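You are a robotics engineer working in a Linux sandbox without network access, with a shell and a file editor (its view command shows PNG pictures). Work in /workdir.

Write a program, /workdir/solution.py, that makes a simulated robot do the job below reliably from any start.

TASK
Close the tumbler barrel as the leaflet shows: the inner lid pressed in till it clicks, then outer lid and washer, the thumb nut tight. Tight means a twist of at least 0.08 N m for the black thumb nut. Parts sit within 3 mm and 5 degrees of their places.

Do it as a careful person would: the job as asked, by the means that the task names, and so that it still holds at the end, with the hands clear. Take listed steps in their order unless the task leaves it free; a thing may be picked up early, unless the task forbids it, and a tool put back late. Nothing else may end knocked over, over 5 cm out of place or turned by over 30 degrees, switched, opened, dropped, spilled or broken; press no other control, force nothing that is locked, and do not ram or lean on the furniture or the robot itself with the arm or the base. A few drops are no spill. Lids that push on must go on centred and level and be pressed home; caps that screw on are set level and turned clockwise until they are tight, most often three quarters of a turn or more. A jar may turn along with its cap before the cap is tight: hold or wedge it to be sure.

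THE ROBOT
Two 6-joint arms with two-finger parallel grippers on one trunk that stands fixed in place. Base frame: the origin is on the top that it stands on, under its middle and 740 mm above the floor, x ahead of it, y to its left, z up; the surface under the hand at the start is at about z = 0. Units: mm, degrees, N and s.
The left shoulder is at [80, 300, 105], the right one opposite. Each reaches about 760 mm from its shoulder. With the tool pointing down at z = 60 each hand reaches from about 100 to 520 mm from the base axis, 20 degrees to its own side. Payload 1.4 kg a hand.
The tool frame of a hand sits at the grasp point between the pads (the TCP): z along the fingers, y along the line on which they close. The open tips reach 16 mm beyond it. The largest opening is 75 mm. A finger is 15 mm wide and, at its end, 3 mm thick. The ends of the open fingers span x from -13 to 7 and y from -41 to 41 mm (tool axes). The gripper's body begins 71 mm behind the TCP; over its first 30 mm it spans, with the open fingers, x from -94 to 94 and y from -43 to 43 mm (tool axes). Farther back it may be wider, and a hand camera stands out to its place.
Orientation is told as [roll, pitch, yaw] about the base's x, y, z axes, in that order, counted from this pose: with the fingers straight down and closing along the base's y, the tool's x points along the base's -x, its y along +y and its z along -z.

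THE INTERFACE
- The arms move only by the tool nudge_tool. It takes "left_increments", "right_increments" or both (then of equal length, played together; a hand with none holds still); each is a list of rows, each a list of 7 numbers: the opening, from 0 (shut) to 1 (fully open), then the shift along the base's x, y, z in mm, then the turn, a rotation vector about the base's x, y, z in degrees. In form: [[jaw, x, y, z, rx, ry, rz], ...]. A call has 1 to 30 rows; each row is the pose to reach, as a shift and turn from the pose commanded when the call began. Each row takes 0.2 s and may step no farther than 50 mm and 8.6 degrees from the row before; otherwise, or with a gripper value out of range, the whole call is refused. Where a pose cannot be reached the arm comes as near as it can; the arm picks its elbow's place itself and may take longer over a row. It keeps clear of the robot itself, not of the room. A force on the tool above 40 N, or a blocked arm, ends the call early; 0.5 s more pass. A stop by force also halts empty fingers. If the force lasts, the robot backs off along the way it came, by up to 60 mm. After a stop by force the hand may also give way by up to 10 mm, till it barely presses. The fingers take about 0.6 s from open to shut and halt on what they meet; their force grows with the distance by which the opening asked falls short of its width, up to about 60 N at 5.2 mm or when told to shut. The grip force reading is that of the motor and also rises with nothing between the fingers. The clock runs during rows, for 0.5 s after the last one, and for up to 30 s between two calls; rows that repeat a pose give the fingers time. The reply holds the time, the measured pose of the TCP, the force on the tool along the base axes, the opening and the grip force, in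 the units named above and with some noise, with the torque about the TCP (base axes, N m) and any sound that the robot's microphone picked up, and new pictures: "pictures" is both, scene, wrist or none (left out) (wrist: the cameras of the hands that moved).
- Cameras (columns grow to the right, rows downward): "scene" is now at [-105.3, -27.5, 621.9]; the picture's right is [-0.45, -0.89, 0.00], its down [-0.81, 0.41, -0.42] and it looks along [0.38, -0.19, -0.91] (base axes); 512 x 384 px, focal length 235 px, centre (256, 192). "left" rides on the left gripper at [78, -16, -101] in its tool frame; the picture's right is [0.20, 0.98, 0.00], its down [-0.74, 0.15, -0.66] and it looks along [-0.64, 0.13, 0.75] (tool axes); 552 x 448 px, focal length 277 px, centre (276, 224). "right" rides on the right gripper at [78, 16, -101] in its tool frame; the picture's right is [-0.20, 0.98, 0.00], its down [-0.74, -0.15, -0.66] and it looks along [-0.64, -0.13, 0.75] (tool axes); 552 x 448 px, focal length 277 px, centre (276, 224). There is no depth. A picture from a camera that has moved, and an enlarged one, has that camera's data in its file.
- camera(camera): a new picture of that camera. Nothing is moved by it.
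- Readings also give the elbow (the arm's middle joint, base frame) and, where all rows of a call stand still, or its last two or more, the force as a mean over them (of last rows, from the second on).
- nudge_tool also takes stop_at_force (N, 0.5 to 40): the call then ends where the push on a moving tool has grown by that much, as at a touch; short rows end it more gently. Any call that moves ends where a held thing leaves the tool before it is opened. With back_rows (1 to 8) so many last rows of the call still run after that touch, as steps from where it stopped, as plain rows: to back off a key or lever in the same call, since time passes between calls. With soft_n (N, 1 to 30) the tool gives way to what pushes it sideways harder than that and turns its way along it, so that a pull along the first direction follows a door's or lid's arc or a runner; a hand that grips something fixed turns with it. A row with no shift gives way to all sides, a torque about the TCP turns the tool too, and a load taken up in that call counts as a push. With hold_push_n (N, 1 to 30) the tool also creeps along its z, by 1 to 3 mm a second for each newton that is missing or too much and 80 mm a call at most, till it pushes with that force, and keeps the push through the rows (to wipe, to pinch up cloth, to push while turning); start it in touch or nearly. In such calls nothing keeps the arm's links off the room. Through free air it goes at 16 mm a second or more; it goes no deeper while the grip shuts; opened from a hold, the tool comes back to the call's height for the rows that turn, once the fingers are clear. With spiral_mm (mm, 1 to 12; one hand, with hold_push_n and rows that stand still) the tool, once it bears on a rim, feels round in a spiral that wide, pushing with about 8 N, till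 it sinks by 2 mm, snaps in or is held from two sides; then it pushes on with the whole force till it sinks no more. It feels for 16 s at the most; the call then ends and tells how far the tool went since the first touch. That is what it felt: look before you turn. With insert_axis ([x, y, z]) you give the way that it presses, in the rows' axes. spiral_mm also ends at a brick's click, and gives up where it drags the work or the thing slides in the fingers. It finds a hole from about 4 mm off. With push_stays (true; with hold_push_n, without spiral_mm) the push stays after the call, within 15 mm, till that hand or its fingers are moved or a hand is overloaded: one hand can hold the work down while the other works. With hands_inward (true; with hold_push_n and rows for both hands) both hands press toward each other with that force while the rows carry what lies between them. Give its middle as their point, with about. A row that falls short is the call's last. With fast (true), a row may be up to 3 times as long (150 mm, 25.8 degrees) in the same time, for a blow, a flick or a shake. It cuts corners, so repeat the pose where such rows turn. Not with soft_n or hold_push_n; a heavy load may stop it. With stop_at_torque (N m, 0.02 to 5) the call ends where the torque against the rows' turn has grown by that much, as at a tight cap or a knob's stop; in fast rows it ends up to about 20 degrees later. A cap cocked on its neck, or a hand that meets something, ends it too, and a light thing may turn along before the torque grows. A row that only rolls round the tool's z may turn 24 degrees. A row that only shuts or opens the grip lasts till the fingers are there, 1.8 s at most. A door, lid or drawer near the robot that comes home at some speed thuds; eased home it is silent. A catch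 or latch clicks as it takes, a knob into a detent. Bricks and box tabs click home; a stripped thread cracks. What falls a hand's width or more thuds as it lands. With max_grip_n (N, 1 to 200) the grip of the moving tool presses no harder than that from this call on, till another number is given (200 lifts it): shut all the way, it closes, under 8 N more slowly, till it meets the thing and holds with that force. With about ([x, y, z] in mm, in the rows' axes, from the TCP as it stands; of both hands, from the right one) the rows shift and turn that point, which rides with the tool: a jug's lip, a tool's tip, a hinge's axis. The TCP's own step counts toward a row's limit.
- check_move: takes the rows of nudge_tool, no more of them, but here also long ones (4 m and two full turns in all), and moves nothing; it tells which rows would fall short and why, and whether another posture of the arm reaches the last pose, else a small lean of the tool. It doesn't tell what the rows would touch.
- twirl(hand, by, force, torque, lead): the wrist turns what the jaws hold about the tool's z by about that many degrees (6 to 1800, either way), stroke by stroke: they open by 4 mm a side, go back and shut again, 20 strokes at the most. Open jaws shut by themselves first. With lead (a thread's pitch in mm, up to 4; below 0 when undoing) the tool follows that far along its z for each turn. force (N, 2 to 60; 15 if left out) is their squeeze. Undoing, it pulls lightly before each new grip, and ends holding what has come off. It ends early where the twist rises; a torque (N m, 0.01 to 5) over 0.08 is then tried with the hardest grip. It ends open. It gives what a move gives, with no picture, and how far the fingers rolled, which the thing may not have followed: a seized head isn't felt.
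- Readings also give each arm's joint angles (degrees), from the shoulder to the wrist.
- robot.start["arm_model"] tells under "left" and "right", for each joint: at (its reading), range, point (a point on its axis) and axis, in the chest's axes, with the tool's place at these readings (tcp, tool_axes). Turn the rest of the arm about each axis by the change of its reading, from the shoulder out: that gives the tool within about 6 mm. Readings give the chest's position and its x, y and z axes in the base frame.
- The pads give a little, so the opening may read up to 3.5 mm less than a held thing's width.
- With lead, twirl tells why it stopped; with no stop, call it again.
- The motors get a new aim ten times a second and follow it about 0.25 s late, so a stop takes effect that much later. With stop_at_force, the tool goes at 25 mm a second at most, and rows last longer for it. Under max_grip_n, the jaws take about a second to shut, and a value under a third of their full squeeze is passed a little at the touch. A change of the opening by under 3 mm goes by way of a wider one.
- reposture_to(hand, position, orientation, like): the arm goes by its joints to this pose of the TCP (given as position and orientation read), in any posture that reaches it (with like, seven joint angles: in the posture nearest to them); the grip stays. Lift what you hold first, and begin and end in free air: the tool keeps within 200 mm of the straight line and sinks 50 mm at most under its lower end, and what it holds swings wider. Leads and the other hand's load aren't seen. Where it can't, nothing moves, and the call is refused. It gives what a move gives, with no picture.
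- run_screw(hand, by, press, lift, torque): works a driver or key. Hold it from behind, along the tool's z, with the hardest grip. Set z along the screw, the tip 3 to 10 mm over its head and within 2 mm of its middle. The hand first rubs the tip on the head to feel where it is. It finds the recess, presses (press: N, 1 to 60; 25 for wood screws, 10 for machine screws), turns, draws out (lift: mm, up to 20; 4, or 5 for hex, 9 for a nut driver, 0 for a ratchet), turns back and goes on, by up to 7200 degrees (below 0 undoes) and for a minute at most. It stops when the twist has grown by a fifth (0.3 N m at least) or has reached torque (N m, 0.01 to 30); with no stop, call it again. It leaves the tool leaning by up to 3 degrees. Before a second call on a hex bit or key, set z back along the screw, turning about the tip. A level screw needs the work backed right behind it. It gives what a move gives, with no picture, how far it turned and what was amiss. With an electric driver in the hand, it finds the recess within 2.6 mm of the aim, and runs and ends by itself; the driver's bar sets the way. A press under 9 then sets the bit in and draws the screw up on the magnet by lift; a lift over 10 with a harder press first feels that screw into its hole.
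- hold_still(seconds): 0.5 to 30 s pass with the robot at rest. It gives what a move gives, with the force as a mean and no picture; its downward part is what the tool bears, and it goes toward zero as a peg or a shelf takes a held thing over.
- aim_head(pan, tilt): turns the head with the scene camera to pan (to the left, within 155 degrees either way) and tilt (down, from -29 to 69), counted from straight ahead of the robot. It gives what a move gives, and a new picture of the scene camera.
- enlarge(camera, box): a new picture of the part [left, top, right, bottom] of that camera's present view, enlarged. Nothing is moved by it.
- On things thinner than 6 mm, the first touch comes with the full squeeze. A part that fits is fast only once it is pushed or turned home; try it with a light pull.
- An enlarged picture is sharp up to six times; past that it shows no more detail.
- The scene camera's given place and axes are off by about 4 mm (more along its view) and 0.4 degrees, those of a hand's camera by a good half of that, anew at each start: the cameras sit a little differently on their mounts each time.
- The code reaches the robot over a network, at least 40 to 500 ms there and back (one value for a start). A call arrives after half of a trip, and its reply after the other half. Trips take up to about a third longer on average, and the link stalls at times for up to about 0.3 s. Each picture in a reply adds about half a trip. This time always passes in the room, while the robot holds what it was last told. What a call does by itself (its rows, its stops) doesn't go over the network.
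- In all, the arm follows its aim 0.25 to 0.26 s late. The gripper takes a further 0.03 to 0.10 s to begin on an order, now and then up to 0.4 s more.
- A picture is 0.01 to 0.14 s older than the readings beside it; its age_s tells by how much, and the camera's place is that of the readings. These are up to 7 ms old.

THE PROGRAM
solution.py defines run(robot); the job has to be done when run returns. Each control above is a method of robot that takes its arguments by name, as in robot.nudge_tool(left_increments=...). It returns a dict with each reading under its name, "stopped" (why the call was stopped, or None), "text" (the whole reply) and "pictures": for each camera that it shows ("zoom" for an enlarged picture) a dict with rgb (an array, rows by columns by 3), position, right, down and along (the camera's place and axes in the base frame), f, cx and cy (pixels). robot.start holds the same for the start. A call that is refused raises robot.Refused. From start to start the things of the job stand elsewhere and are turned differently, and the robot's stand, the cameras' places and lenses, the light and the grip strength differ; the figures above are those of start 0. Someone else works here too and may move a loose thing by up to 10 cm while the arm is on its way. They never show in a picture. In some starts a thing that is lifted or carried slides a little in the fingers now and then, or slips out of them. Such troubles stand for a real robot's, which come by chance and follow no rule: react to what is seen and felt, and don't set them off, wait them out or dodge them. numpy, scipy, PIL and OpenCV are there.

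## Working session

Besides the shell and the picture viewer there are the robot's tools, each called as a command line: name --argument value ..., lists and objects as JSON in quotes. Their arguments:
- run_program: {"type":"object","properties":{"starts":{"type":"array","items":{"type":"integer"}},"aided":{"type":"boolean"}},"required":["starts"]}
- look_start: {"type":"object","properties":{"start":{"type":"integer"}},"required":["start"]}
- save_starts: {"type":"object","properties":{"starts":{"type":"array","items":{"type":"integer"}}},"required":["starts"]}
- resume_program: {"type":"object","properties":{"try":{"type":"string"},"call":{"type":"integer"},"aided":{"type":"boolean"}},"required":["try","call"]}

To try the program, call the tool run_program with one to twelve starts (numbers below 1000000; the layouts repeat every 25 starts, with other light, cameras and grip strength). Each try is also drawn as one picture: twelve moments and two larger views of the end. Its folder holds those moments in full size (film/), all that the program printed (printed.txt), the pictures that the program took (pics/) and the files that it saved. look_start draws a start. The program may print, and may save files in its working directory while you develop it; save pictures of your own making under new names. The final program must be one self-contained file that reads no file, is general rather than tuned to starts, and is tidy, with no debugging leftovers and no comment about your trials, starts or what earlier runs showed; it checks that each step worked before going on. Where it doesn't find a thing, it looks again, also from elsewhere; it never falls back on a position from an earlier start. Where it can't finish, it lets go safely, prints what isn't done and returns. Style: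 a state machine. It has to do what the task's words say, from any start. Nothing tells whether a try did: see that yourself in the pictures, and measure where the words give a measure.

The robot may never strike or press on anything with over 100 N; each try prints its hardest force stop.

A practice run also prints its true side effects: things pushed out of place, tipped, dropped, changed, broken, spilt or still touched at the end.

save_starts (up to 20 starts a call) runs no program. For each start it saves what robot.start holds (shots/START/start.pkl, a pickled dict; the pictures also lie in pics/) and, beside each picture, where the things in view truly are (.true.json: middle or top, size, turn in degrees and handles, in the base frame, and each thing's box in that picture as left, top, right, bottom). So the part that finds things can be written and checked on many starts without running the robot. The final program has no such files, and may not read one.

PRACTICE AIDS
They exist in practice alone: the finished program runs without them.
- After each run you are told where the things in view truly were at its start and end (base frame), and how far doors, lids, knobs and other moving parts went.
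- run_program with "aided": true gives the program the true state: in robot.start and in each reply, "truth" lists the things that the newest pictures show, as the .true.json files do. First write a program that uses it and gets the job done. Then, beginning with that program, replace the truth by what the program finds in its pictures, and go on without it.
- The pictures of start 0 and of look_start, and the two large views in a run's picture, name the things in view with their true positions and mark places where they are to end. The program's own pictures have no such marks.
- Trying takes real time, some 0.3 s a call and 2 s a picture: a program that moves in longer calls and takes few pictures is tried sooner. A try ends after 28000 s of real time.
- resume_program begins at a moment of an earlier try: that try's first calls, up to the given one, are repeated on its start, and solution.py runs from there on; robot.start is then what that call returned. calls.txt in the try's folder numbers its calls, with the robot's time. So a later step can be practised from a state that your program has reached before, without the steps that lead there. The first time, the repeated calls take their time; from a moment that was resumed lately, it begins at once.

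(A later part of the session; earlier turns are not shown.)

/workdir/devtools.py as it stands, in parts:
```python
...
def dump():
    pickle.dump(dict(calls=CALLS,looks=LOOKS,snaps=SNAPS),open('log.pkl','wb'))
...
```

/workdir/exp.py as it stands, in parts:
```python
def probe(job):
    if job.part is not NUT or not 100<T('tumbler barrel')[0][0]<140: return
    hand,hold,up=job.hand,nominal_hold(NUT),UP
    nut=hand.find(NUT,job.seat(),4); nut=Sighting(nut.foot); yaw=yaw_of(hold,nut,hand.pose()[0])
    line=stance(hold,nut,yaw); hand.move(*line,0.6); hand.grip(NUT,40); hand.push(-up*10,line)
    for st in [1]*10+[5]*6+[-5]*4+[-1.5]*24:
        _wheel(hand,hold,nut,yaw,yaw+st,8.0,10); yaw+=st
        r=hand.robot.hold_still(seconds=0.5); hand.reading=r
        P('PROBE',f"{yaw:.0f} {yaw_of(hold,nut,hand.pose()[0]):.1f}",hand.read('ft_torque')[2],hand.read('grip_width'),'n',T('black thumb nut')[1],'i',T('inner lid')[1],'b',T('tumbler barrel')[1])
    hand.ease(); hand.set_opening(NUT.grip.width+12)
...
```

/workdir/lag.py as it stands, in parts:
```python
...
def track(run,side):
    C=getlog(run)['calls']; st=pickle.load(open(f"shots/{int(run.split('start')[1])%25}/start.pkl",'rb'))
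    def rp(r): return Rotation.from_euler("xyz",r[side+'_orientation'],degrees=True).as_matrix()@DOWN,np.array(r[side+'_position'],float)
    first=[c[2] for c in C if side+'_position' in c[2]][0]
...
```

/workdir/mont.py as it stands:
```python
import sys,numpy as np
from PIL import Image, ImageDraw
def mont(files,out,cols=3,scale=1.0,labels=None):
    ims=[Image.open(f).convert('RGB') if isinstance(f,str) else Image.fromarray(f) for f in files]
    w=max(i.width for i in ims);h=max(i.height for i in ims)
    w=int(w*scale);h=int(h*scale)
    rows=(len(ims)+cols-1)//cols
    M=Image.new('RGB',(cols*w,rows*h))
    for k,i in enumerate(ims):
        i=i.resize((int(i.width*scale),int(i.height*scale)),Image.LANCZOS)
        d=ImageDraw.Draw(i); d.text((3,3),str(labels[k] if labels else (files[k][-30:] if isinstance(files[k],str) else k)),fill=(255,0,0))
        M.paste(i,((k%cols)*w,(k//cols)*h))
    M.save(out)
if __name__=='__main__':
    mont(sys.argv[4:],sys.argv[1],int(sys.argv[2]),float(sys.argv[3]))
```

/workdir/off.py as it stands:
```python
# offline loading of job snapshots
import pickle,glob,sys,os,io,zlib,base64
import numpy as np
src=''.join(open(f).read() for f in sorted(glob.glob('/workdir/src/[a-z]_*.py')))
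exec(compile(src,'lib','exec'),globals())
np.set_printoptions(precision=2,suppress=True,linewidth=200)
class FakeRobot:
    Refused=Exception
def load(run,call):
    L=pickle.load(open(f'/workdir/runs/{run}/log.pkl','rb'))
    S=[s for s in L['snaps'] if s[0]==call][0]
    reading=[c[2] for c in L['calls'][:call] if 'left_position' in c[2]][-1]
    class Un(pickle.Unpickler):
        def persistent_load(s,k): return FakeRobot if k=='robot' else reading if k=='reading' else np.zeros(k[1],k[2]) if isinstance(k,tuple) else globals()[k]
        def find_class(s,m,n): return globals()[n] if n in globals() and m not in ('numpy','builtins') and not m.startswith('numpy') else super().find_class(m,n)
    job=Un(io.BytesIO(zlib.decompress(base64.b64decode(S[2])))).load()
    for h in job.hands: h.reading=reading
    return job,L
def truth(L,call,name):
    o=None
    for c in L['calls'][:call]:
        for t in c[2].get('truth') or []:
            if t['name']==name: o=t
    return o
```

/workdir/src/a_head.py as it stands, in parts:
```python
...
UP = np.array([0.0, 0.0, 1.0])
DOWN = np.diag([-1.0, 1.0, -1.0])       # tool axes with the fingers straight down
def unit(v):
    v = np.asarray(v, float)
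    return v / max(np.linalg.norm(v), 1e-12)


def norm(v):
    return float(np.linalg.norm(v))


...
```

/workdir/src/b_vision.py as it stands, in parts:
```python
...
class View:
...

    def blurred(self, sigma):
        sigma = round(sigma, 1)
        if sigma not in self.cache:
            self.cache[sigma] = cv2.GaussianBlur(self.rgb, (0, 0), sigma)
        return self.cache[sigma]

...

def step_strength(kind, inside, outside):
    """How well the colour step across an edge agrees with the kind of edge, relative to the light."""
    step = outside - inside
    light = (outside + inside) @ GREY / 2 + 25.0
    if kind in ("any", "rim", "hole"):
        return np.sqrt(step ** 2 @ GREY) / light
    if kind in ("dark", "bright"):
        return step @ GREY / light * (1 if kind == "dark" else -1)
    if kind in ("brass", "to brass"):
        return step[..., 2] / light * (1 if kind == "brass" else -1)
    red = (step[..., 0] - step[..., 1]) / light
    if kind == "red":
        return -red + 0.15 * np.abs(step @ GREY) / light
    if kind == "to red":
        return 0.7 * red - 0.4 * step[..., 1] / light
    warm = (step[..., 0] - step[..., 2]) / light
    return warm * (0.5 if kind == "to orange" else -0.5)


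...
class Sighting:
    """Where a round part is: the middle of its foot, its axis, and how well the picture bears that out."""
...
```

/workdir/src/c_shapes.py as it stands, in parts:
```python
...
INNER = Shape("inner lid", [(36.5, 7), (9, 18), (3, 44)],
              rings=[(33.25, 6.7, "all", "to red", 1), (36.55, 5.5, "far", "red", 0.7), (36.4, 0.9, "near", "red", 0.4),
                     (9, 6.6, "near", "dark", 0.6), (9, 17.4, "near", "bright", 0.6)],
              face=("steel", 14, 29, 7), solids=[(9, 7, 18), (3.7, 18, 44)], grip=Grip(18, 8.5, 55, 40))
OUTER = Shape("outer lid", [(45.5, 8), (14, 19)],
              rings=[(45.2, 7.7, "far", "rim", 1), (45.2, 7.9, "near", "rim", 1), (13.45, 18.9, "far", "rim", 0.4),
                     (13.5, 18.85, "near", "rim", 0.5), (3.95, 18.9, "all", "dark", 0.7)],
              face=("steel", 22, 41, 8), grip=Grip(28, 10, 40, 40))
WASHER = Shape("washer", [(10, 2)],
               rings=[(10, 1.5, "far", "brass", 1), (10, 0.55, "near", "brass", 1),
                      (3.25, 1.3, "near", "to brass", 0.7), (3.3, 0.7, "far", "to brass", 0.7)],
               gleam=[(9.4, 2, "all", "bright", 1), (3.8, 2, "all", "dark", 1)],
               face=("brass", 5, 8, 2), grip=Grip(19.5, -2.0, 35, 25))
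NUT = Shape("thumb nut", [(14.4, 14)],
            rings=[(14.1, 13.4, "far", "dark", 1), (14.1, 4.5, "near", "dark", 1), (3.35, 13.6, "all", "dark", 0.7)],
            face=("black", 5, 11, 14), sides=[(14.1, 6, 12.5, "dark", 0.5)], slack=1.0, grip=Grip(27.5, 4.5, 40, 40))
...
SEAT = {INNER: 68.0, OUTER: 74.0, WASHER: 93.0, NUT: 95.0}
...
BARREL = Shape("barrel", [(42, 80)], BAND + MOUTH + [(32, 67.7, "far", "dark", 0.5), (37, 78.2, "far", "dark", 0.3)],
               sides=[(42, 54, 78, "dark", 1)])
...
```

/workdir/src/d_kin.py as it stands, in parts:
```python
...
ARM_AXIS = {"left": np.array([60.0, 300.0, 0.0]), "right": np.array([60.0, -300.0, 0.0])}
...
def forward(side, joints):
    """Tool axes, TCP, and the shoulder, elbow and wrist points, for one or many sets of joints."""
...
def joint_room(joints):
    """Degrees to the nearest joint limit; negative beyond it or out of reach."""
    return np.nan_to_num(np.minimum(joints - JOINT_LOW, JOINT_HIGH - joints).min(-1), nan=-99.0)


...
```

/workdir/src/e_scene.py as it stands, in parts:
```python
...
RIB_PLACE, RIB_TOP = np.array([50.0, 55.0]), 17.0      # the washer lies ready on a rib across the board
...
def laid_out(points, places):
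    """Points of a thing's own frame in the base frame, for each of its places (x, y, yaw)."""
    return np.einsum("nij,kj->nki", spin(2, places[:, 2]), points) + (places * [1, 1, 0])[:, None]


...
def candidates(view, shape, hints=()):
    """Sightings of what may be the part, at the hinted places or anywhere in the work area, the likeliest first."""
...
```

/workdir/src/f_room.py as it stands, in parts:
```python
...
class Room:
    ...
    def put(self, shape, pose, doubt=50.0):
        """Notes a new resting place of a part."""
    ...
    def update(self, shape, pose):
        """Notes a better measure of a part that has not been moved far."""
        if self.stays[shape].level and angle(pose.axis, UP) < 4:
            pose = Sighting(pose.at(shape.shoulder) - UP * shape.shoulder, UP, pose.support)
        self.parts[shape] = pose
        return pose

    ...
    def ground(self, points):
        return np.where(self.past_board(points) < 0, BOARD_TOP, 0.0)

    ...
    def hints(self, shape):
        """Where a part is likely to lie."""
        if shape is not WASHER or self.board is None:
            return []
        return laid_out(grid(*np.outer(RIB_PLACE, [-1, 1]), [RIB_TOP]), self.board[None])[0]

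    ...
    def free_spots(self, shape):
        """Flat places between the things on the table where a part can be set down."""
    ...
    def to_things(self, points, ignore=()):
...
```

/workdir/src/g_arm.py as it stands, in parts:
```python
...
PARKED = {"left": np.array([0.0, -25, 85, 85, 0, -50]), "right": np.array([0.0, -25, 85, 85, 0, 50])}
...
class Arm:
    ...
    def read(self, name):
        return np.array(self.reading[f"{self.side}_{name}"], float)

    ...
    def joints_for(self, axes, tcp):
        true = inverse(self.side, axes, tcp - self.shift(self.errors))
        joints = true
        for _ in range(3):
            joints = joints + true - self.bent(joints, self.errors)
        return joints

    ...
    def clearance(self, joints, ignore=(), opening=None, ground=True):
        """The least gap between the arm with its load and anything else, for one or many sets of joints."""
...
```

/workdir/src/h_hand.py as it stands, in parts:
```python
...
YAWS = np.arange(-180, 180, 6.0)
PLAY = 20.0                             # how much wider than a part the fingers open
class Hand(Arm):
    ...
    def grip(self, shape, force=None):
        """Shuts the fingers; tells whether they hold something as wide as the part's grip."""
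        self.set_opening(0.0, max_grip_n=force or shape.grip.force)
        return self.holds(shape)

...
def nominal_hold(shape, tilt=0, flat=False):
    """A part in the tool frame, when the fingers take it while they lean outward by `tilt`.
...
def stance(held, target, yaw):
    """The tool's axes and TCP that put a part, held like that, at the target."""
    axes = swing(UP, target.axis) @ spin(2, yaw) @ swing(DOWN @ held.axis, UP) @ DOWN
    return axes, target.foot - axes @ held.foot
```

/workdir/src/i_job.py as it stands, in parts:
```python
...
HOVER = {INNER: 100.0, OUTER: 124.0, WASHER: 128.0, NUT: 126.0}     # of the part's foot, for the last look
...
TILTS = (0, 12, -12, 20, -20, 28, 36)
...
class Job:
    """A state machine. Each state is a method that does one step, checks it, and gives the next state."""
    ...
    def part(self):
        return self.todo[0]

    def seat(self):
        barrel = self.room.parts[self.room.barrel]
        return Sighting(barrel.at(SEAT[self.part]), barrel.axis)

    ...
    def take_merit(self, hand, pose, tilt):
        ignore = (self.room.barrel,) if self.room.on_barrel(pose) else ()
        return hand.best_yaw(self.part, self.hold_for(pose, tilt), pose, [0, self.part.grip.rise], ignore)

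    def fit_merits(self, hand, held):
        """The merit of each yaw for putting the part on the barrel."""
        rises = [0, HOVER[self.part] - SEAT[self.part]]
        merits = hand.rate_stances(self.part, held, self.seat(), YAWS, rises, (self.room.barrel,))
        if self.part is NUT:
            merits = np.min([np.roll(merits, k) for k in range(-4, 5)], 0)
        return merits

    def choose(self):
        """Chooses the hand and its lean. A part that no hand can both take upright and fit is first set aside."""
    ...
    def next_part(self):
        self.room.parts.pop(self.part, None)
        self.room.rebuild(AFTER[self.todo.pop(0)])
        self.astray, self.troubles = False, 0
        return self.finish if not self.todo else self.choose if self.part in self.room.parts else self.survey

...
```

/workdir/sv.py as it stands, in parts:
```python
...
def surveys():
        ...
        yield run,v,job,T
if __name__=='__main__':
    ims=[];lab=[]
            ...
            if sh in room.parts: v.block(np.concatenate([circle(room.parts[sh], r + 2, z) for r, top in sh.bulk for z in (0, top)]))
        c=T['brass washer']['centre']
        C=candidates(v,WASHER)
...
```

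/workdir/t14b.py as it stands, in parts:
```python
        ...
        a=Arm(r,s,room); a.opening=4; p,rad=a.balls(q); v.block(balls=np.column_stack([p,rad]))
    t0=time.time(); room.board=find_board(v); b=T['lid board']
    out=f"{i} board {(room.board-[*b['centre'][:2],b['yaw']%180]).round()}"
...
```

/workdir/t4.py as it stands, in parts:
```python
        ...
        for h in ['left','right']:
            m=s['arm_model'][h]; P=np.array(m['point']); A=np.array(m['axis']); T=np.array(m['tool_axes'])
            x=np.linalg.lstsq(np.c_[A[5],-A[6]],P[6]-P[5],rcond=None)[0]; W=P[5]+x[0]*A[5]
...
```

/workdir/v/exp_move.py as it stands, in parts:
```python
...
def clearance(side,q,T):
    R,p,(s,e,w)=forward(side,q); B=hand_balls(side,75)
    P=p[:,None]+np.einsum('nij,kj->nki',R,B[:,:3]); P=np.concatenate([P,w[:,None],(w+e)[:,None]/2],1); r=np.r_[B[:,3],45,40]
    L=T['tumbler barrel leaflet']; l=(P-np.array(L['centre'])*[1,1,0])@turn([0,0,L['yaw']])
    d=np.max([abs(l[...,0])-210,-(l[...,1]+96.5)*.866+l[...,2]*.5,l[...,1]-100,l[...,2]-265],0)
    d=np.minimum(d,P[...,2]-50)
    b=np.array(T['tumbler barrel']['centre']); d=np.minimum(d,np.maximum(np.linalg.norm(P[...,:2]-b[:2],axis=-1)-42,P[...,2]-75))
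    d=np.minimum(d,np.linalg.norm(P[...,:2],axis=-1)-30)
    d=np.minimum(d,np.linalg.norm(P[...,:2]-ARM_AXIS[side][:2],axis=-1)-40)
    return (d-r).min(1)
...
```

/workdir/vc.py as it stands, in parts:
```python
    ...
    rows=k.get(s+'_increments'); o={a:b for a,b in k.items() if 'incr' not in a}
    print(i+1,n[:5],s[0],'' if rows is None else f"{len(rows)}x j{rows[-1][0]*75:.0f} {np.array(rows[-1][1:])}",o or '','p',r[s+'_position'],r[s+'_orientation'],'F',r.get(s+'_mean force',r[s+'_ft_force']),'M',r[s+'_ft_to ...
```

```bash
cd /workdir; sed -n '/== choose outer/,$p' runs/015_start41/log.txt | grep -v "== recover\|NUT\|WASHER\|^ \|^$" | cut -c1-160 | head -75 | awk '!/== survey/' | sed 's/foot \[[^]]*\]//'; echo; tail -12 runs/015_start42/log.txt | cut -c1-160
```

```text
[59] == choose outer lid left t=83
[65]  look 14 OUTER  off [-14.35 -56.66   3.85] tilt 4.8 sup 0.85 seen 0.93 at [ 262.65 -259.42    1.63]
[67]  look 15 WITH_INNER  off [ 38.75   6.57 -17.21] tilt 4.1 sup 0.09 seen 0.79 at [192.95 135.25   2.28]
[69]  look 16 OUTER  off [-40.7    1.33   9.89] tilt 1.7 sup 0.82 seen 1.00 at [ 236.78 -274.33    0.5 ]
[72]  look 17 WITH_INNER  off [-8.58  5.77 -2.25] tilt 3.6 sup 0.08 seen 1.00 at [202.84 169.61   2.81]
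[75]  look 18 OUTER  off [23.5  -4.88  7.64] tilt 19.1 sup 0.14 seen 0.80 at [ 232.03 -236.25   28.4 ]
[77]  look 19 WITH_INNER  off [-12.73   7.31   1.37] tilt 3.9 sup 0.13 seen 0.89 at [226.17 178.45  -0.39]
[90] TROUBLE the right hand's camera does not find the parts
[97] {'outer lid': [280.0, -300.0, 0.0], 'thumb nut': [273.0, 48.0, 1.0], 'washer': [131.0, -58.0, 17.0], 'barrel': [212.0, 173.0, 0.0]} [ 186.8 -105.2   92.2]
[97] == choose outer lid right t=162
[101]  look 26 OUTER  off [ 2.   -3.63 10.  ] tilt 4.8 sup 0.19 seen 1.00 at [ 279.19 -305.2    -9.65]
[103]  look 27 WITH_INNER  off [ 14.44 -11.72 -10.47] tilt 6.0 sup 0.08 seen 0.98 at [209.45 153.04   5.59]
[105]  look 28 OUTER  off [-2.83  1.52 -1.78] tilt 7.1 sup 0.20 seen 1.00 at [ 281.5  -302.69    2.07]
[108]  look 29 WITH_INNER  off [ -1.56   7.13 -13.48] tilt 3.0 sup 0.08 seen 1.00 at [208.62 164.89  12.25]
[110]  look 30 OUTER  off [14.94 -4.68  0.82] tilt 13.9 sup 0.14 seen 1.00 at [ 277.7  -314.44   -6.51]
[112]  look 31 WITH_INNER  off [ -1.8   -4.23 -15.52] tilt 6.6 sup 0.11 seen 1.00 at [218.46 171.23  14.9 ]
[124] TROUBLE the right hand's camera does not find the parts
[131] {'outer lid': [280.0, -300.0, 0.0], 'thumb nut': [273.0, 48.0, 1.0], 'washer': [131.0, -58.0, 17.0], 'barrel': [212.0, 173.0, 0.0]} [ 186.8 -105.2   92.2]
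[131] == choose outer lid right t=253
[135]  look 38 OUTER  off [-7.6  -2.71 -8.66] tilt 1.1 sup 0.09 seen 0.90 at [ 286.11 -295.07    8.38]
[137]  look 39 WITH_INNER  off [  7.02 -18.57  13.15] tilt 2.0 sup 0.10 seen 0.99 at [228.06 164.18 -15.15]
[139]  look 40 OUTER  off [  4.24 -18.36  11.25] tilt 1.8 sup 0.19 seen 1.00 at [ 262.05 -307.68  -10.91]
[141]  look 41 WITH_INNER  off [ 4.67 13.56 16.49] tilt 4.2 sup 0.15 seen 1.00 at [213.86 190.23 -13.85]
[143]  look 42 OUTER  off [-11.14  13.41  -0.41] tilt 3.5 sup 0.14 seen 0.99 at [ 275.31 -317.13    1.73]
[146]  look 43 WITH_INNER  off [ 4.17 13.98 -0.14] tilt 1.3 sup 0.08 seen 0.99 at [212.18 159.23  -3.08]
[158] TROUBLE the right hand's camera does not find the parts
[165] {'outer lid': [280.0, -300.0, 0.0], 'thumb nut': [273.0, 48.0, 1.0], 'washer': [131.0, -58.0, 17.0], 'barrel': [212.0, 173.0, 0.0]} [ 186.8 -105.2   92.2]
[165] == choose outer lid right t=341
[169]  look 50 OUTER  off [  1.51 -14.1   -5.05] tilt 4.9 sup 0.12 seen 0.98 at [ 282.93 -314.13    4.97]
[171]  look 51 WITH_INNER  off [-16.22   5.83  31.34] tilt 5.5 sup 0.23 seen 1.00 at [231.04 187.16 -27.12]
[173]  look 52 OUTER  off [-21.94  -9.29  14.47] tilt 2.4 sup 0.15 seen 1.00 at [ 267.8  -323.11  -10.85]
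[176]  look 53 WITH_INNER  off [-8.66 -0.16 -6.88] tilt 1.5 sup 0.12 seen 1.00 at [207.33 179.14   8.18]
[178]  look 54 OUTER  off [ 4.43 10.78 -4.69] tilt 0.6 sup 0.12 seen 0.86 at [ 269.99 -306.48    5.22]
[180]  look 55 WITH_INNER  off [ -9.15 -30.53  20.07] tilt 10.5 sup 0.19 seen 1.00 at [241.36 171.86 -23.82]
[190] tilt 0 aside None err [ -2.17   5.59  19.27 -13.23  -3.49  -5.08   1.66 -29.88  31.01  -5.45]
[190] == choose outer lid right t=410
[190] tilt 0 aside None err [ -2.17   5.59  19.27 -13.23  -3.49  -5.08   1.66 -29.88  31.01  -5.45]
[190] == pick outer lid right t=410
[193]  look 61 OUTER  off [ 8.83 16.73 15.01] tilt 6.5 sup 0.12 seen 0.87 at [ 276.15 -281.68  -14.95]
[193] TROUBLE the outer lid is not where it was
[200] {'thumb nut': [273.0, 48.0, 1.0], 'washer': [131.0, -58.0, 17.0], 'barrel': [212.0, 173.0, 0.0], 'outer lid': [280.0, -300.0, 0.0]} [ 186.8 -105.2   92.2]
[200] == choose outer lid right t=420
[200] tilt 0 aside None err [ -2.17   5.59  19.27 -13.23  -3.49  -5.08   1.66 -29.88  31.01  -5.45]
[200] == pick outer lid right t=420
[203]  look 62 OUTER  off [-12.85   3.7    0.11] tilt 7.5 sup 0.13 seen 0.94 at [ 292.97 -300.62   -0.03]
[203] TROUBLE the outer lid is not where it was
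[211]  look 63 OUTER  off [13.98 10.51 -7.45] tilt 12.5 sup 0.35 seen 1.00 at [ 356.74 -491.73   -3.59]
[212]  look 64 OUTER  off [ 33.34  20.23 -14.17] tilt 1.3 sup 0.44 seen 1.00 at [239.92 188.68 -11.39]
[213]  look 65 OUTER  off [ -2.97 -13.05   5.19] tilt 16.4 sup 0.59 seen 0.28 at [103.24 310.94   8.63]
[219]  look 66 OUTER  off [-34.93  48.03  47.15] tilt 33.2 sup 0.36 seen 1.00 at [ 532.06 -538.87   50.44]
[220]  look 67 OUTER  off [25.74 17.25  4.34] tilt 4.2 sup 0.43 seen 1.00 at [232.43 185.72   7.1 ]
[221]  look 68 OUTER  off [  7.6  -13.42 -20.38] tilt 10.9 sup 0.35 seen 1.00 at [ 361.83 -502.41  -18.67]
[227]  look 69 OUTER  off [ 34.73  18.31 -14.91] tilt 4.9 sup 0.45 seen 1.00 at [242.56 189.23 -11.54]
[228]  look 70 OUTER  off [ -4.76 -18.54   6.52] tilt 24.2 sup 0.56 seen 0.25 at [105.04 307.26  10.64]
[229]  look 71 OUTER  off [-2.94  9.55  2.72] tilt 13.5 sup 0.56 seen 0.21 at [ 108.86 -335.65    6.39]
[229] {'thumb nut': [273.0, 48.0, 1.0], 'washer': [131.0, -58.0, 17.0], 'barrel': [212.0, 173.0, 0.0]} [ 186.8 -105.2   92.2]
[229] == sweep outer lid right t=439
[232]  look 72 OUTER  off [-2.53 -9.58  5.51] tilt 3.7 sup 0.30 seen 1.00 at [ 339.64 -399.77   -9.27]
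[233]  look 73 OUTER  off [-0.05  1.49 -0.66] tilt 3.1 sup 0.23 seen 1.00 at [  62.05 -420.59   -1.03]
[234]  look 74 OUTER  off [-4.66  9.03  2.16] tilt 2.8 sup 0.21 seen 1.00 at [ 314.22 -383.15   -3.22]
[237]  look 75 OUTER  off [  9.93   5.06 -10.77] tilt 5.1 sup 0.28 seen 0.78 at [11.73 45.77 12.98]
[238]  look 76 OUTER  off [ 4.25  3.82 -9.36] tilt 6.8 sup 0.26 seen 0.77 at [-13.35  92.33  11.19]
[239]  look 77 OUTER  off [ 32.11  15.54 -22.76] tilt 8.4 sup 0.25 seen 0.61 at [-63.17 161.58  13.09]
[242]  look 78 OUTER  off [-0.39  0.81  1.16] tilt 1.3 sup 0.21 seen 1.00 at [-77.31  19.62  -3.57]
[243]  look 79 OUTER  off [-4.4  -5.12  8.02] tilt 1.2 sup 0.20 seen 1.00 at [-66.93 -81.87  -3.13]
[244]  look 80 OUTER  off [-4.45  4.02  0.22] tilt 4.6 sup 0.20 seen 0.92 at [101.34 219.58  -0.1 ]
[247]  look 81 OUTER  off [-8.47 -4.64  1.28] tilt 3.6 sup 0.17 seen 0.77 at [-27.19 -93.63   3.65]
[248]  look 82 OUTER  off [0. 0. 0.] tilt 0.0 sup 0.00 seen 1.00 at [-79.92 145.12   4.  ]
[251] == choose outer lid right t=495
[251] tilt 0 aside None err [ -2.17   5.59  19.27 -13.23  -3.49  -5.08   1.66 -29.88  31.01  -5.45]

[83] == choose outer lid left t=125
[83] TROUBLE the outer lid cannot be brought to the barrel
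[83] == recover outer lid left t=125
[83] == survey outer lid left t=125
[90] {'thumb nut': [326.0, -103.0, 1.0], 'washer': [108.0, -22.0, 17.0], 'barrel': [179.0, 223.0, -0.0], 'outer lid': [151.0, -128.0, 9.0]} [162.6 -72.6  90.1]
[90] == choose outer lid left t=132
[90] TROUBLE the outer lid cannot be brought to the barrel
[90] == recover outer lid left t=132
[90] == survey outer lid left t=132
[96]  look 17 OUTER foot [ 369.38 -500.26   -1.43] off [ 6.16 -3.46 -3.21] tilt 14.9 sup 0.35 seen 1.00 at [ 369.38 -500.26   -1.43]
[97]  look 18 OUTER foot [197.78 239.19   1.08] off [28.65 25.44 -4.44] tilt 6.5 sup 0.48 seen 1.00 at [197.78 239.19   1.08]
[98]  look 19 OUTER foot [102.52 325.27   8.44] off [ -5.16 -16.55   4.68] tilt 20.3 sup 0.67 seen 0.22 at [102.52 325.27   8.44]
```

```bash
cd /workdir; ls runs/015_start42; tail -3 runs/015_start42/calls.txt; free -m; cat > t17.py <<'EOF'
from sv import *
import resource
for run,v,job,T in surveys():
    t=time.time()
    for sh in (BARREL,INNER,OUTER,NUT,WASHER): candidates(v,sh)
    print(v.rgb.shape,len(v.cache),resource.getrusage(0).ru_maxrss/1e3,time.time()-t); break
EOF
python3 t17.py; cat > t18.py <<'EOF'
from off import *
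for run in ('015_start48','015_start51','015_start54'):
    L=pickle.load(open(f'runs/{run}/log.pkl','rb'))
    call=[s[0] for s in L['snaps'] if s[1]=='choose'][2]
    job,L=load(run,call); room=job.room
    p=room.parts[OUTER]
    print(run,job.part.name,p.foot,room.board,room.leaflet,{s.name:q.foot.round().tolist() for s,q in room.parts.items()})
    for h in job.hands:
        print(h.side,h.ready,job.fit_merits(h,nominal_hold(OUTER)).max(),[round(float(job.take_merit(h,p,t)[1])) if np.isfinite(job.take_merit(h,p,t)[1]) else None for t in TILTS])
    print([s[:2].tolist() for s in room.free_spots(OUTER)])
EOF
python3 t18.py
```

```text
calls.txt
film
film.png
log.txt
pics
printed.txt
solution.py
97 152.0 s enlarge
98 153.1 s enlarge
99 161.1 s aim_head
               total        used        free      shared  buff/cache   available
Mem:            3984         333        2977          13         900        3651
Swap:              0           0           0
(1199, 1598, 3) 25 783.884 6.148252487182617
015_start48 outer lid [ 197.02 -198.93   11.21] [162.9 -99.4  91.3] [400.   81.5 -94. ] {'outer lid': [197.0, -199.0, 11.0], 'thumb nut': [121.0, 20.0, 6.0], 'washer': [106.0, -50.0, 17.0], 'barrel': [195.0, 149.0, 0.0]}
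left True 41.315043313381636 [None, None, None, None, None, None, 33]
right False -inf [49, 48, 49, 47, 46, 46, 45]
[]
015_start51 outer lid [ 226.22 -209.05    7.81] [166.8 -91.1  94.5] [443.   54.5 -95.2] {'outer lid': [226.0, -209.0, 8.0], 'thumb nut': [57.0, 133.0, 0.0], 'washer': [108.0, -45.0, 17.0], 'barrel': [215.0, 141.0, 1.0]}
left True 44.010766633640394 [None, None, None, None, None, None, None]
right False -inf [48, 48, 48, 48, 48, 48, 45]
[]
015_start54 outer lid [ 235.18 -187.71   10.16] [179.2 -86.3  99.1] [444.   72.5 -90. ] {'outer lid': [235.0, -188.0, 10.0], 'thumb nut': [283.0, 102.0, 0.0], 'washer': [117.0, -46.0, 17.0], 'barrel': [176.0, 221.0, 0.0]}
left True 39.48104379602688 [None, None, None, None, None, 29, 43]
right False -inf [49, 49, 49, 49, 46, 48, 47]
[[110.0, 85.0], [110.0, 110.0], [135.0, 85.0], [160.0, 85.0]]
```

```bash
cd /workdir; python3 - <<'EOF'
def sub(f,a,b,n=1):
    s=open(f).read(); assert s.count(a)>=1,(f,a); open(f,'w').write(s.replace(a,b) if n==0 else s.replace(a,b,n))
V='src/b_vision.py'
s=open(V).read()
a=s.index("    def blurred(self, sigma):"); b=s.index("def step_strength")
s=s[:a]+'''    def blurred(self, sigma, low, high):
        """A blurred part of the picture that holds the pixels from low to high, and its top left corner."""
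        patch, corner = self.cache.get(sigma, (self.rgb[:0, :0], low))
        if (low < corner).any() or (high > corner + patch.shape[1::-1]).any():
            corner, end = np.maximum(low - 60, 0), high + 60
            patch = cv2.GaussianBlur(self.rgb[corner[1]:end[1], corner[0]:end[0]], (0, 0), sigma)
            self.cache = dict([*self.cache.items()][-3:] + [(sigma, (patch, corner))])
        return patch, corner

    def sample(self, pixels, sigma=0.7):
        flat = np.clip(np.asarray(pixels, np.float32).reshape(-1, 2), 0, self.size - 1)
        padded = np.resize(flat, ((len(flat) // 1024 + 1) * 1024, 2))
        patch, corner = self.blurred(round(sigma, 1), padded.min(0).astype(int), np.ceil(padded.max(0)).astype(int) + 1)
        out = cv2.remap(patch, (padded - corner).astype(np.float32).reshape(-1, 1024, 2), None, cv2.INTER_LINEAR,
                        borderMode=cv2.BORDER_REPLICATE)
        return out.reshape(-1, 3)[:len(flat)].reshape(np.shape(pixels)[:-1] + (3,))


'''+s[b:]
open(V,'w').write(s)
EOF
python3 t17.py; cat > lay.py <<'EOF'
# offline layouts
from off import *
import json,time
NAMES={'tumbler barrel':BARREL,'inner lid':INNER,'outer lid':OUTER,'black thumb nut':NUT,'brass washer':WASHER}
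def things(i):
    T={}
    for k in (i,i+25):
        for cam in ('left','right','scene'):
            f=f'/workdir/shots/{k}/pics/000_{cam}.true.json'
            if os.path.exists(f): T.update({o['name']:o for o in json.load(open(f))['things']})
    for d in glob.glob('/workdir/runs/*/log.pkl'):
        if int(d.split('start')[1].split('/')[0])%25==i and len([n for n in NAMES if n in T])<5:
            for c in pickle.load(open(d,'rb'))['calls'][:12]:
                for t in c[2].get('truth') or []: T.setdefault(t['name'],t)
    return T
try: TT=pickle.load(open('/workdir/lay.pkl','rb'))
except Exception: TT=[things(i) for i in range(25)]; pickle.dump(TT,open('/workdir/lay.pkl','wb'))
def reading(q):
    r={}
    for s in q:
        a,p,_=forward(s,q[s]); r[s+'_position']=p; r[s+'_orientation']=Rotation.from_matrix(a@DOWN).as_euler('xyz',degrees=True); r[s+'_grip_width']=75.
    return r
START=pickle.load(open('/workdir/shots/0/start.pkl','rb'))
def make(i):
    T=TT[i]; r=FakeRobot(); r.start=START; job=Job(r); room=job.room
    b,l=T['lid board'],T['tumbler barrel leaflet']
    room.board=np.array([*b['centre'][:2],b['yaw']%180.]); room.leaflet=np.array([*l['centre'][:2],l['yaw']*1.])
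    for n,sh in NAMES.items():
        if n in T: c=np.array(T[n]['centre'],float); c[2]=RIB_TOP if sh is WASHER else room.ground(c)
        elif sh is WASHER: c=min(room.hints(WASHER),key=lambda p:norm(p-laid_out(np.array([[-50.,-55,17]]),np.array([[*b['centre'][:2],b['yaw']]]))[0,0]))
        else: continue
        room.put(sh,Sighting(c))
    for h in job.hands: h.reading=reading(PARKED); h.margin=18.; h.ready=True; h.park=lambda:None
    return job
if __name__=='__main__':
    for i in range(25):
        job=make(i); out=f'{i}'; t=time.time()
        while job.todo:
            if job.part in job.room.parts:
                try: job.choose(); out+=f" | {job.part.name[:3]} {job.hand.side[0]} {job.tilt or ''} {'' if job.aside is None else job.aside.foot}"
                except Trouble as e: out+=f' | {e}'
            job.next_part()
        print(out,round(time.time()-t,1))
EOF
python3 lay.py
```

```text
(1199, 1598, 3) 3 231.916 13.109602451324463
0 | inn r   | out r   | was r   | thu r   0.2
1 | inn l   | there is no place to set the outer lid down | was l   | thu l   0.2
2 | inn r   | out r   | was r   | thu r   0.2
3 | inn r   | out r   | was r   | thu r   0.2
4 | inn l   | out r  [110.  85.   0.] | was l   | thu l   0.2
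5 | inn r   | out r   | was r   | thu r   0.2
6 | inn r   | out r   | was r   | thu r   0.2
7 | inn r   | out r   | was r   | thu r   0.2
8 | inn r   | out r   | was r   | thu r   0.2
9 | inn r   | out r   | was r   | thu r   0.2
10 | inn r   | out r   | was r   | thu r   0.2
11 | inn r   | out r   | was r   | thu r   0.2
12 | inn r   | out r   | was r   | thu r   0.2
13 | inn r   | out r   | was r   | thu r   0.2
14 | inn r   | out r   | was r   | thu r   0.2
15 | inn r   | out r   | was r   | thu r   0.2
16 | inn l   | out r  [110.  85.   0.] | was l   | thu l   0.2
17 | inn l   | out l   | was l   | thu l   0.2
18 | inn r   | out r   | was r   | thu r   0.2
19 | inn r   | out r 28 [110. -90.   0.] | was r   | thu r   0.2
20 | inn l   | out l   | was l   | thu l   0.2
21 | inn r   | out r 28 [ 160. -115.    0.] | was r   | thu r   0.2
22 | inn r   | out r 28 [110. -90.   0.] | was r   | thu r 28 [ 410. -140.    9.] 0.5
23 | inn l   | there is no place to set the outer lid down | was l   | thu l   0.2
24 | inn r   | out r   | was r   0.1
```

```bash
cd /workdir; cat > t19.py <<'EOF'
from lay import *
import cv2
ims=[]
for i in (17,0,22):
    job=make(i); room=job.room; job.next_part()
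    for sh in (OUTER,NUT):
        job.todo=[sh]; keep=room.parts.pop(sh)
        im=np.zeros((41,50,3),np.uint8)
        for a,x in enumerate(np.arange(700,-101,-20)):
            for b,y in enumerate(np.arange(400,-581,-20)):
                p=Sighting([x,y,float(room.ground(np.array([x,y,0.])))])
                if room.to_things(p.foot)<sh.radius: im[a,b]=90; continue
                for k,h in enumerate(job.hands):
                    if norm(p.foot-ARM_AXIS[h.side])<680:
                        im[a,b,2*k]=255 if np.isfinite(job.take_merit(h,p,0)[1]) else 130 if any(np.isfinite(job.take_merit(h,p,t)[1]) for t in TILTS[1:]) else 0
                if p.foot[2]>0: im[a,b,1]=90
        room.parts[sh]=keep
        ims.append(cv2.resize(im,None,fx=8,fy=8,interpolation=0))
cv2.imwrite('v/a.png',np.vstack([np.hstack(ims[0::2]),np.hstack(ims[1::2])]))
EOF
time python3 t19.py
```

```text
real	2m10.227s
user	2m10.292s
sys	0m0.076s
```

View /workdir/v/a.png

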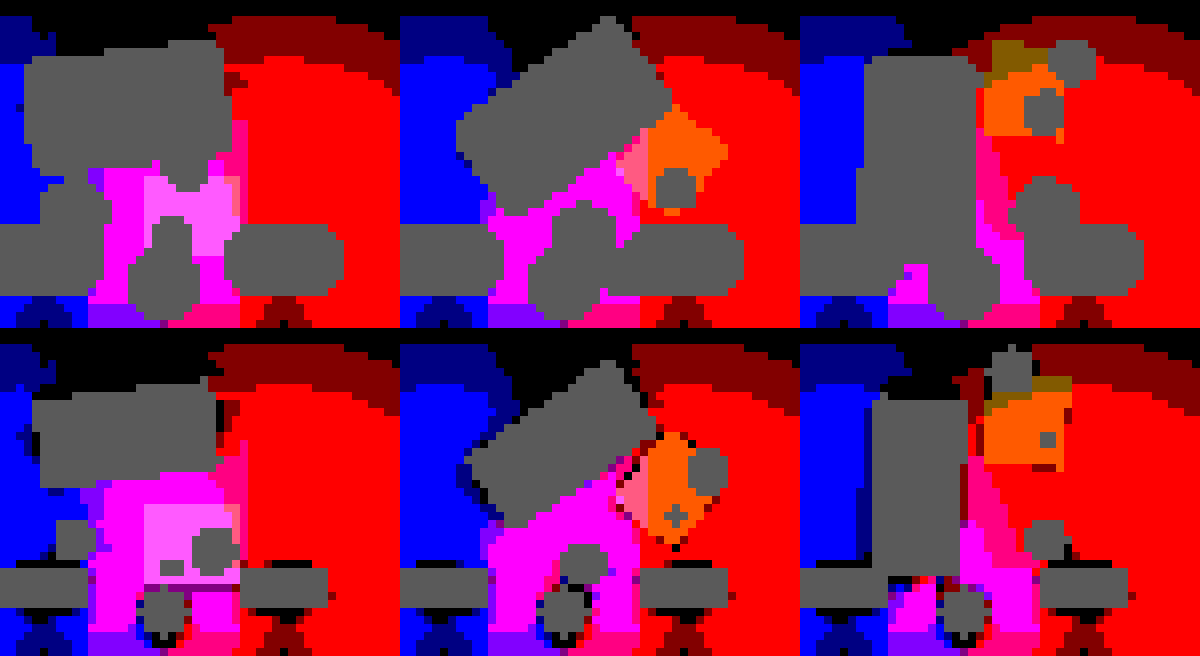

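```bash
cd /workdir; cat > t20.py <<'EOF'
from lay import *
job=make(17); room=job.room; job.next_part(); h=job.hands[0]
for sh in (OUTER,NUT):
  job.todo=[sh]
  for R in (100,110,120,130,140,150,170):
    d=unit([119,-77,0]); room.put(room.barrel,Sighting(ARM_AXIS['left']+d*R))
    held=nominal_hold(sh); axes,tcp=stance(held,job.seat(),YAWS); rises=[0,HOVER[sh]-SEAT[sh]]
    q=h.joints_for(axes,tcp+np.multiply.outer(rises,UP)[:,None]); rm=joint_room(q).min(0); gap=h.clearance(q,(sh,room.barrel),sh.grip.width+PLAY,ground=False).min(0)
    k=np.minimum(rm,gap).argmax()
    print(sh.name,R,'fit',job.fit_merits(h,held).max().round(1),'n room',(rm>0).sum(),'n gap',((gap>1)&(rm>0)).sum(),'best',q[:,k].round(0).tolist(),rm[k].round(1),gap[k].round(1))
import json
m=START['arm_model']['left']; print([j['range'] for j in (m['joints'] if isinstance(m,dict) else m)])
EOF
python3 t20.py; grep "err\|INNER\|BARREL" runs/015_start42/log.txt | cut -c1-170 | head -12
```

```text
outer lid 100 fit -inf n room 0 n gap 0 best [[-32.0, -29.0, 132.0, 77.0, -0.0, 2.0], [-32.0, -28.0, 120.0, 88.0, -0.0, 2.0]] -0.8 4.7
outer lid 110 fit 36.4 n room 7 n gap 7 best [[-32.0, -27.0, 131.0, 76.0, -0.0, 2.0], [-32.0, -26.0, 119.0, 87.0, -0.0, 2.0]] 0.2 9.5
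outer lid 120 fit 37.7 n room 16 n gap 16 best [[-32.0, -24.0, 129.0, 75.0, -0.0, 2.0], [-32.0, -23.0, 118.0, 86.0, -0.0, 2.0]] 1.2 14.8
outer lid 130 fit 38.8 n room 22 n gap 22 best [[-32.0, -22.0, 128.0, 74.0, -0.0, 2.0], [-32.0, -21.0, 116.0, 85.0, -0.0, 2.0]] 2.1 20.3
outer lid 140 fit 39.8 n room 28 n gap 28 best [[-32.0, -19.0, 127.0, 73.0, -0.0, 2.0], [-32.0, -19.0, 115.0, 84.0, -0.0, 2.0]] 2.9 26.1
outer lid 150 fit 40.5 n room 32 n gap 32 best [[-32.0, -17.0, 125.0, 72.0, -0.0, 2.0], [-32.0, -17.0, 113.0, 83.0, -0.0, 2.0]] 3.6 32.2
outer lid 170 fit 41.6 n room 40 n gap 40 best [[-32.0, -13.0, 122.0, 71.0, -0.0, 2.0], [-32.0, -12.0, 110.0, 82.0, -0.0, 2.0]] 4.7 44.8
thumb nut 100 fit -inf n room 0 n gap 0 best [[-32.0, -29.0, 128.0, 80.0, -0.0, 2.0], [-32.0, -28.0, 121.0, 87.0, -0.0, 2.0]] -0.1 11.4
thumb nut 110 fit 23.4 n room 14 n gap 14 best [[-32.0, -27.0, 127.0, 79.0, -0.0, 2.0], [-32.0, -26.0, 120.0, 86.0, -0.0, 2.0]] 1.0 15.9
thumb nut 120 fit 35.7 n room 22 n gap 22 best [[-32.0, -24.0, 126.0, 78.0, -0.0, 2.0], [-32.0, -24.0, 118.0, 85.0, -0.0, 2.0]] 1.9 20.8
thumb nut 130 fit 37.3 n room 26 n gap 26 best [[-32.0, -22.0, 125.0, 77.0, -0.0, 2.0], [-32.0, -21.0, 117.0, 84.0, -0.0, 2.0]] 2.8 25.9
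thumb nut 140 fit 39.5 n room 30 n gap 30 best [[-32.0, -20.0, 123.0, 76.0, -0.0, 2.0], [-32.0, -19.0, 116.0, 83.0, -0.0, 2.0]] 3.6 31.3
thumb nut 150 fit 40.3 n room 35 n gap 35 best [[-32.0, -17.0, 122.0, 76.0, -0.0, 2.0], [-32.0, -17.0, 114.0, 83.0, -0.0, 2.0]] 4.3 36.8
thumb nut 170 fit 41.5 n room 44 n gap 44 best [[-32.0, -13.0, 118.0, 74.0, -0.0, 2.0], [-32.0, -13.0, 111.0, 81.0, -0.0, 2.0]] 5.5 48.4
[13]  look 0 INNER foot [-2.29 29.17 73.19] off [ 7.75 27.9  -2.76] tilt 6.6 sup 0.83 seen 1.00 at [267.82  43.91   8.53]
[15]  look 1 BARREL foot [ 21.23 -19.63 125.31] off [ 3.21  0.85 -1.13] tilt 2.2 sup 0.86 seen 0.99 at [179.66 225.17   1.02]
[17] tilt 0 aside None err [ 0.08  0.37 -0.73 -6.35 -0.22 -1.21 -1.71  0.03  1.24 -2.96]
[17] tilt 20 aside [110. 110.   0.] err [ 0.08  0.37 -0.73 -6.35 -0.22 -1.21 -1.71  0.03  1.24 -2.96]
[20]  look 3 INNER foot [25.15  1.36 78.24] off [0.78 1.98 3.65] tilt 0.8 sup 0.89 seen 1.00 at [265.48  16.83   6.24]
[22]  look 4 INNER foot [ 6.62 -1.74 37.01] off [-1.15 -0.52  1.62] tilt 0.2 sup 0.88 seen 0.93 at [263.79  14.37   6.29]
[30]  look 5 INNER foot [ 4.34  0.14 25.23] off [ 0.36 -0.23  1.26] tilt 0.2 sup 0.79 seen 0.84 at [262.46  14.32  41.57]
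[32]  look 6 INNER foot [ 5.99  0.15 31.7 ] off [1.65 0.01 6.48] tilt 1.4 sup 0.83 seen 0.88 at [109.46 108.25  30.49]
[41] tilt 0 aside None err [-0.09  0.45  0.05 -7.09 -0.31  0.38 -1.68  1.59 -0.17 -2.98]
[44]  look 7 INNER foot [-1.29 -0.83 89.72] off [-1.31  0.08  9.54] tilt 0.4 sup 0.85 seen 1.00 at [110.91 109.76  -0.68]
[46]  look 8 INNER foot [-0.58  0.26 39.48] off [-1.07  0.19  1.11] tilt 0.1 sup 0.90 seen 0.87 at [110.67 108.84  -0.94]
[53]  look 9 INNER foot [ 0.18  0.08 23.27] off [-0.75 -1.16  0.28] tilt 0.3 sup 0.87 seen 0.80 at [109.08 108.    34.99]Traceback (most recent call last):
  File "/workdir/t20.py", line 12, in <module>
    m=START['arm_model']['left']; print([j['range'] for j in (m['joints'] if isinstance(m,dict) else m)])
                                                              ~^^^^^^^^^^
KeyError: 'joints'
```

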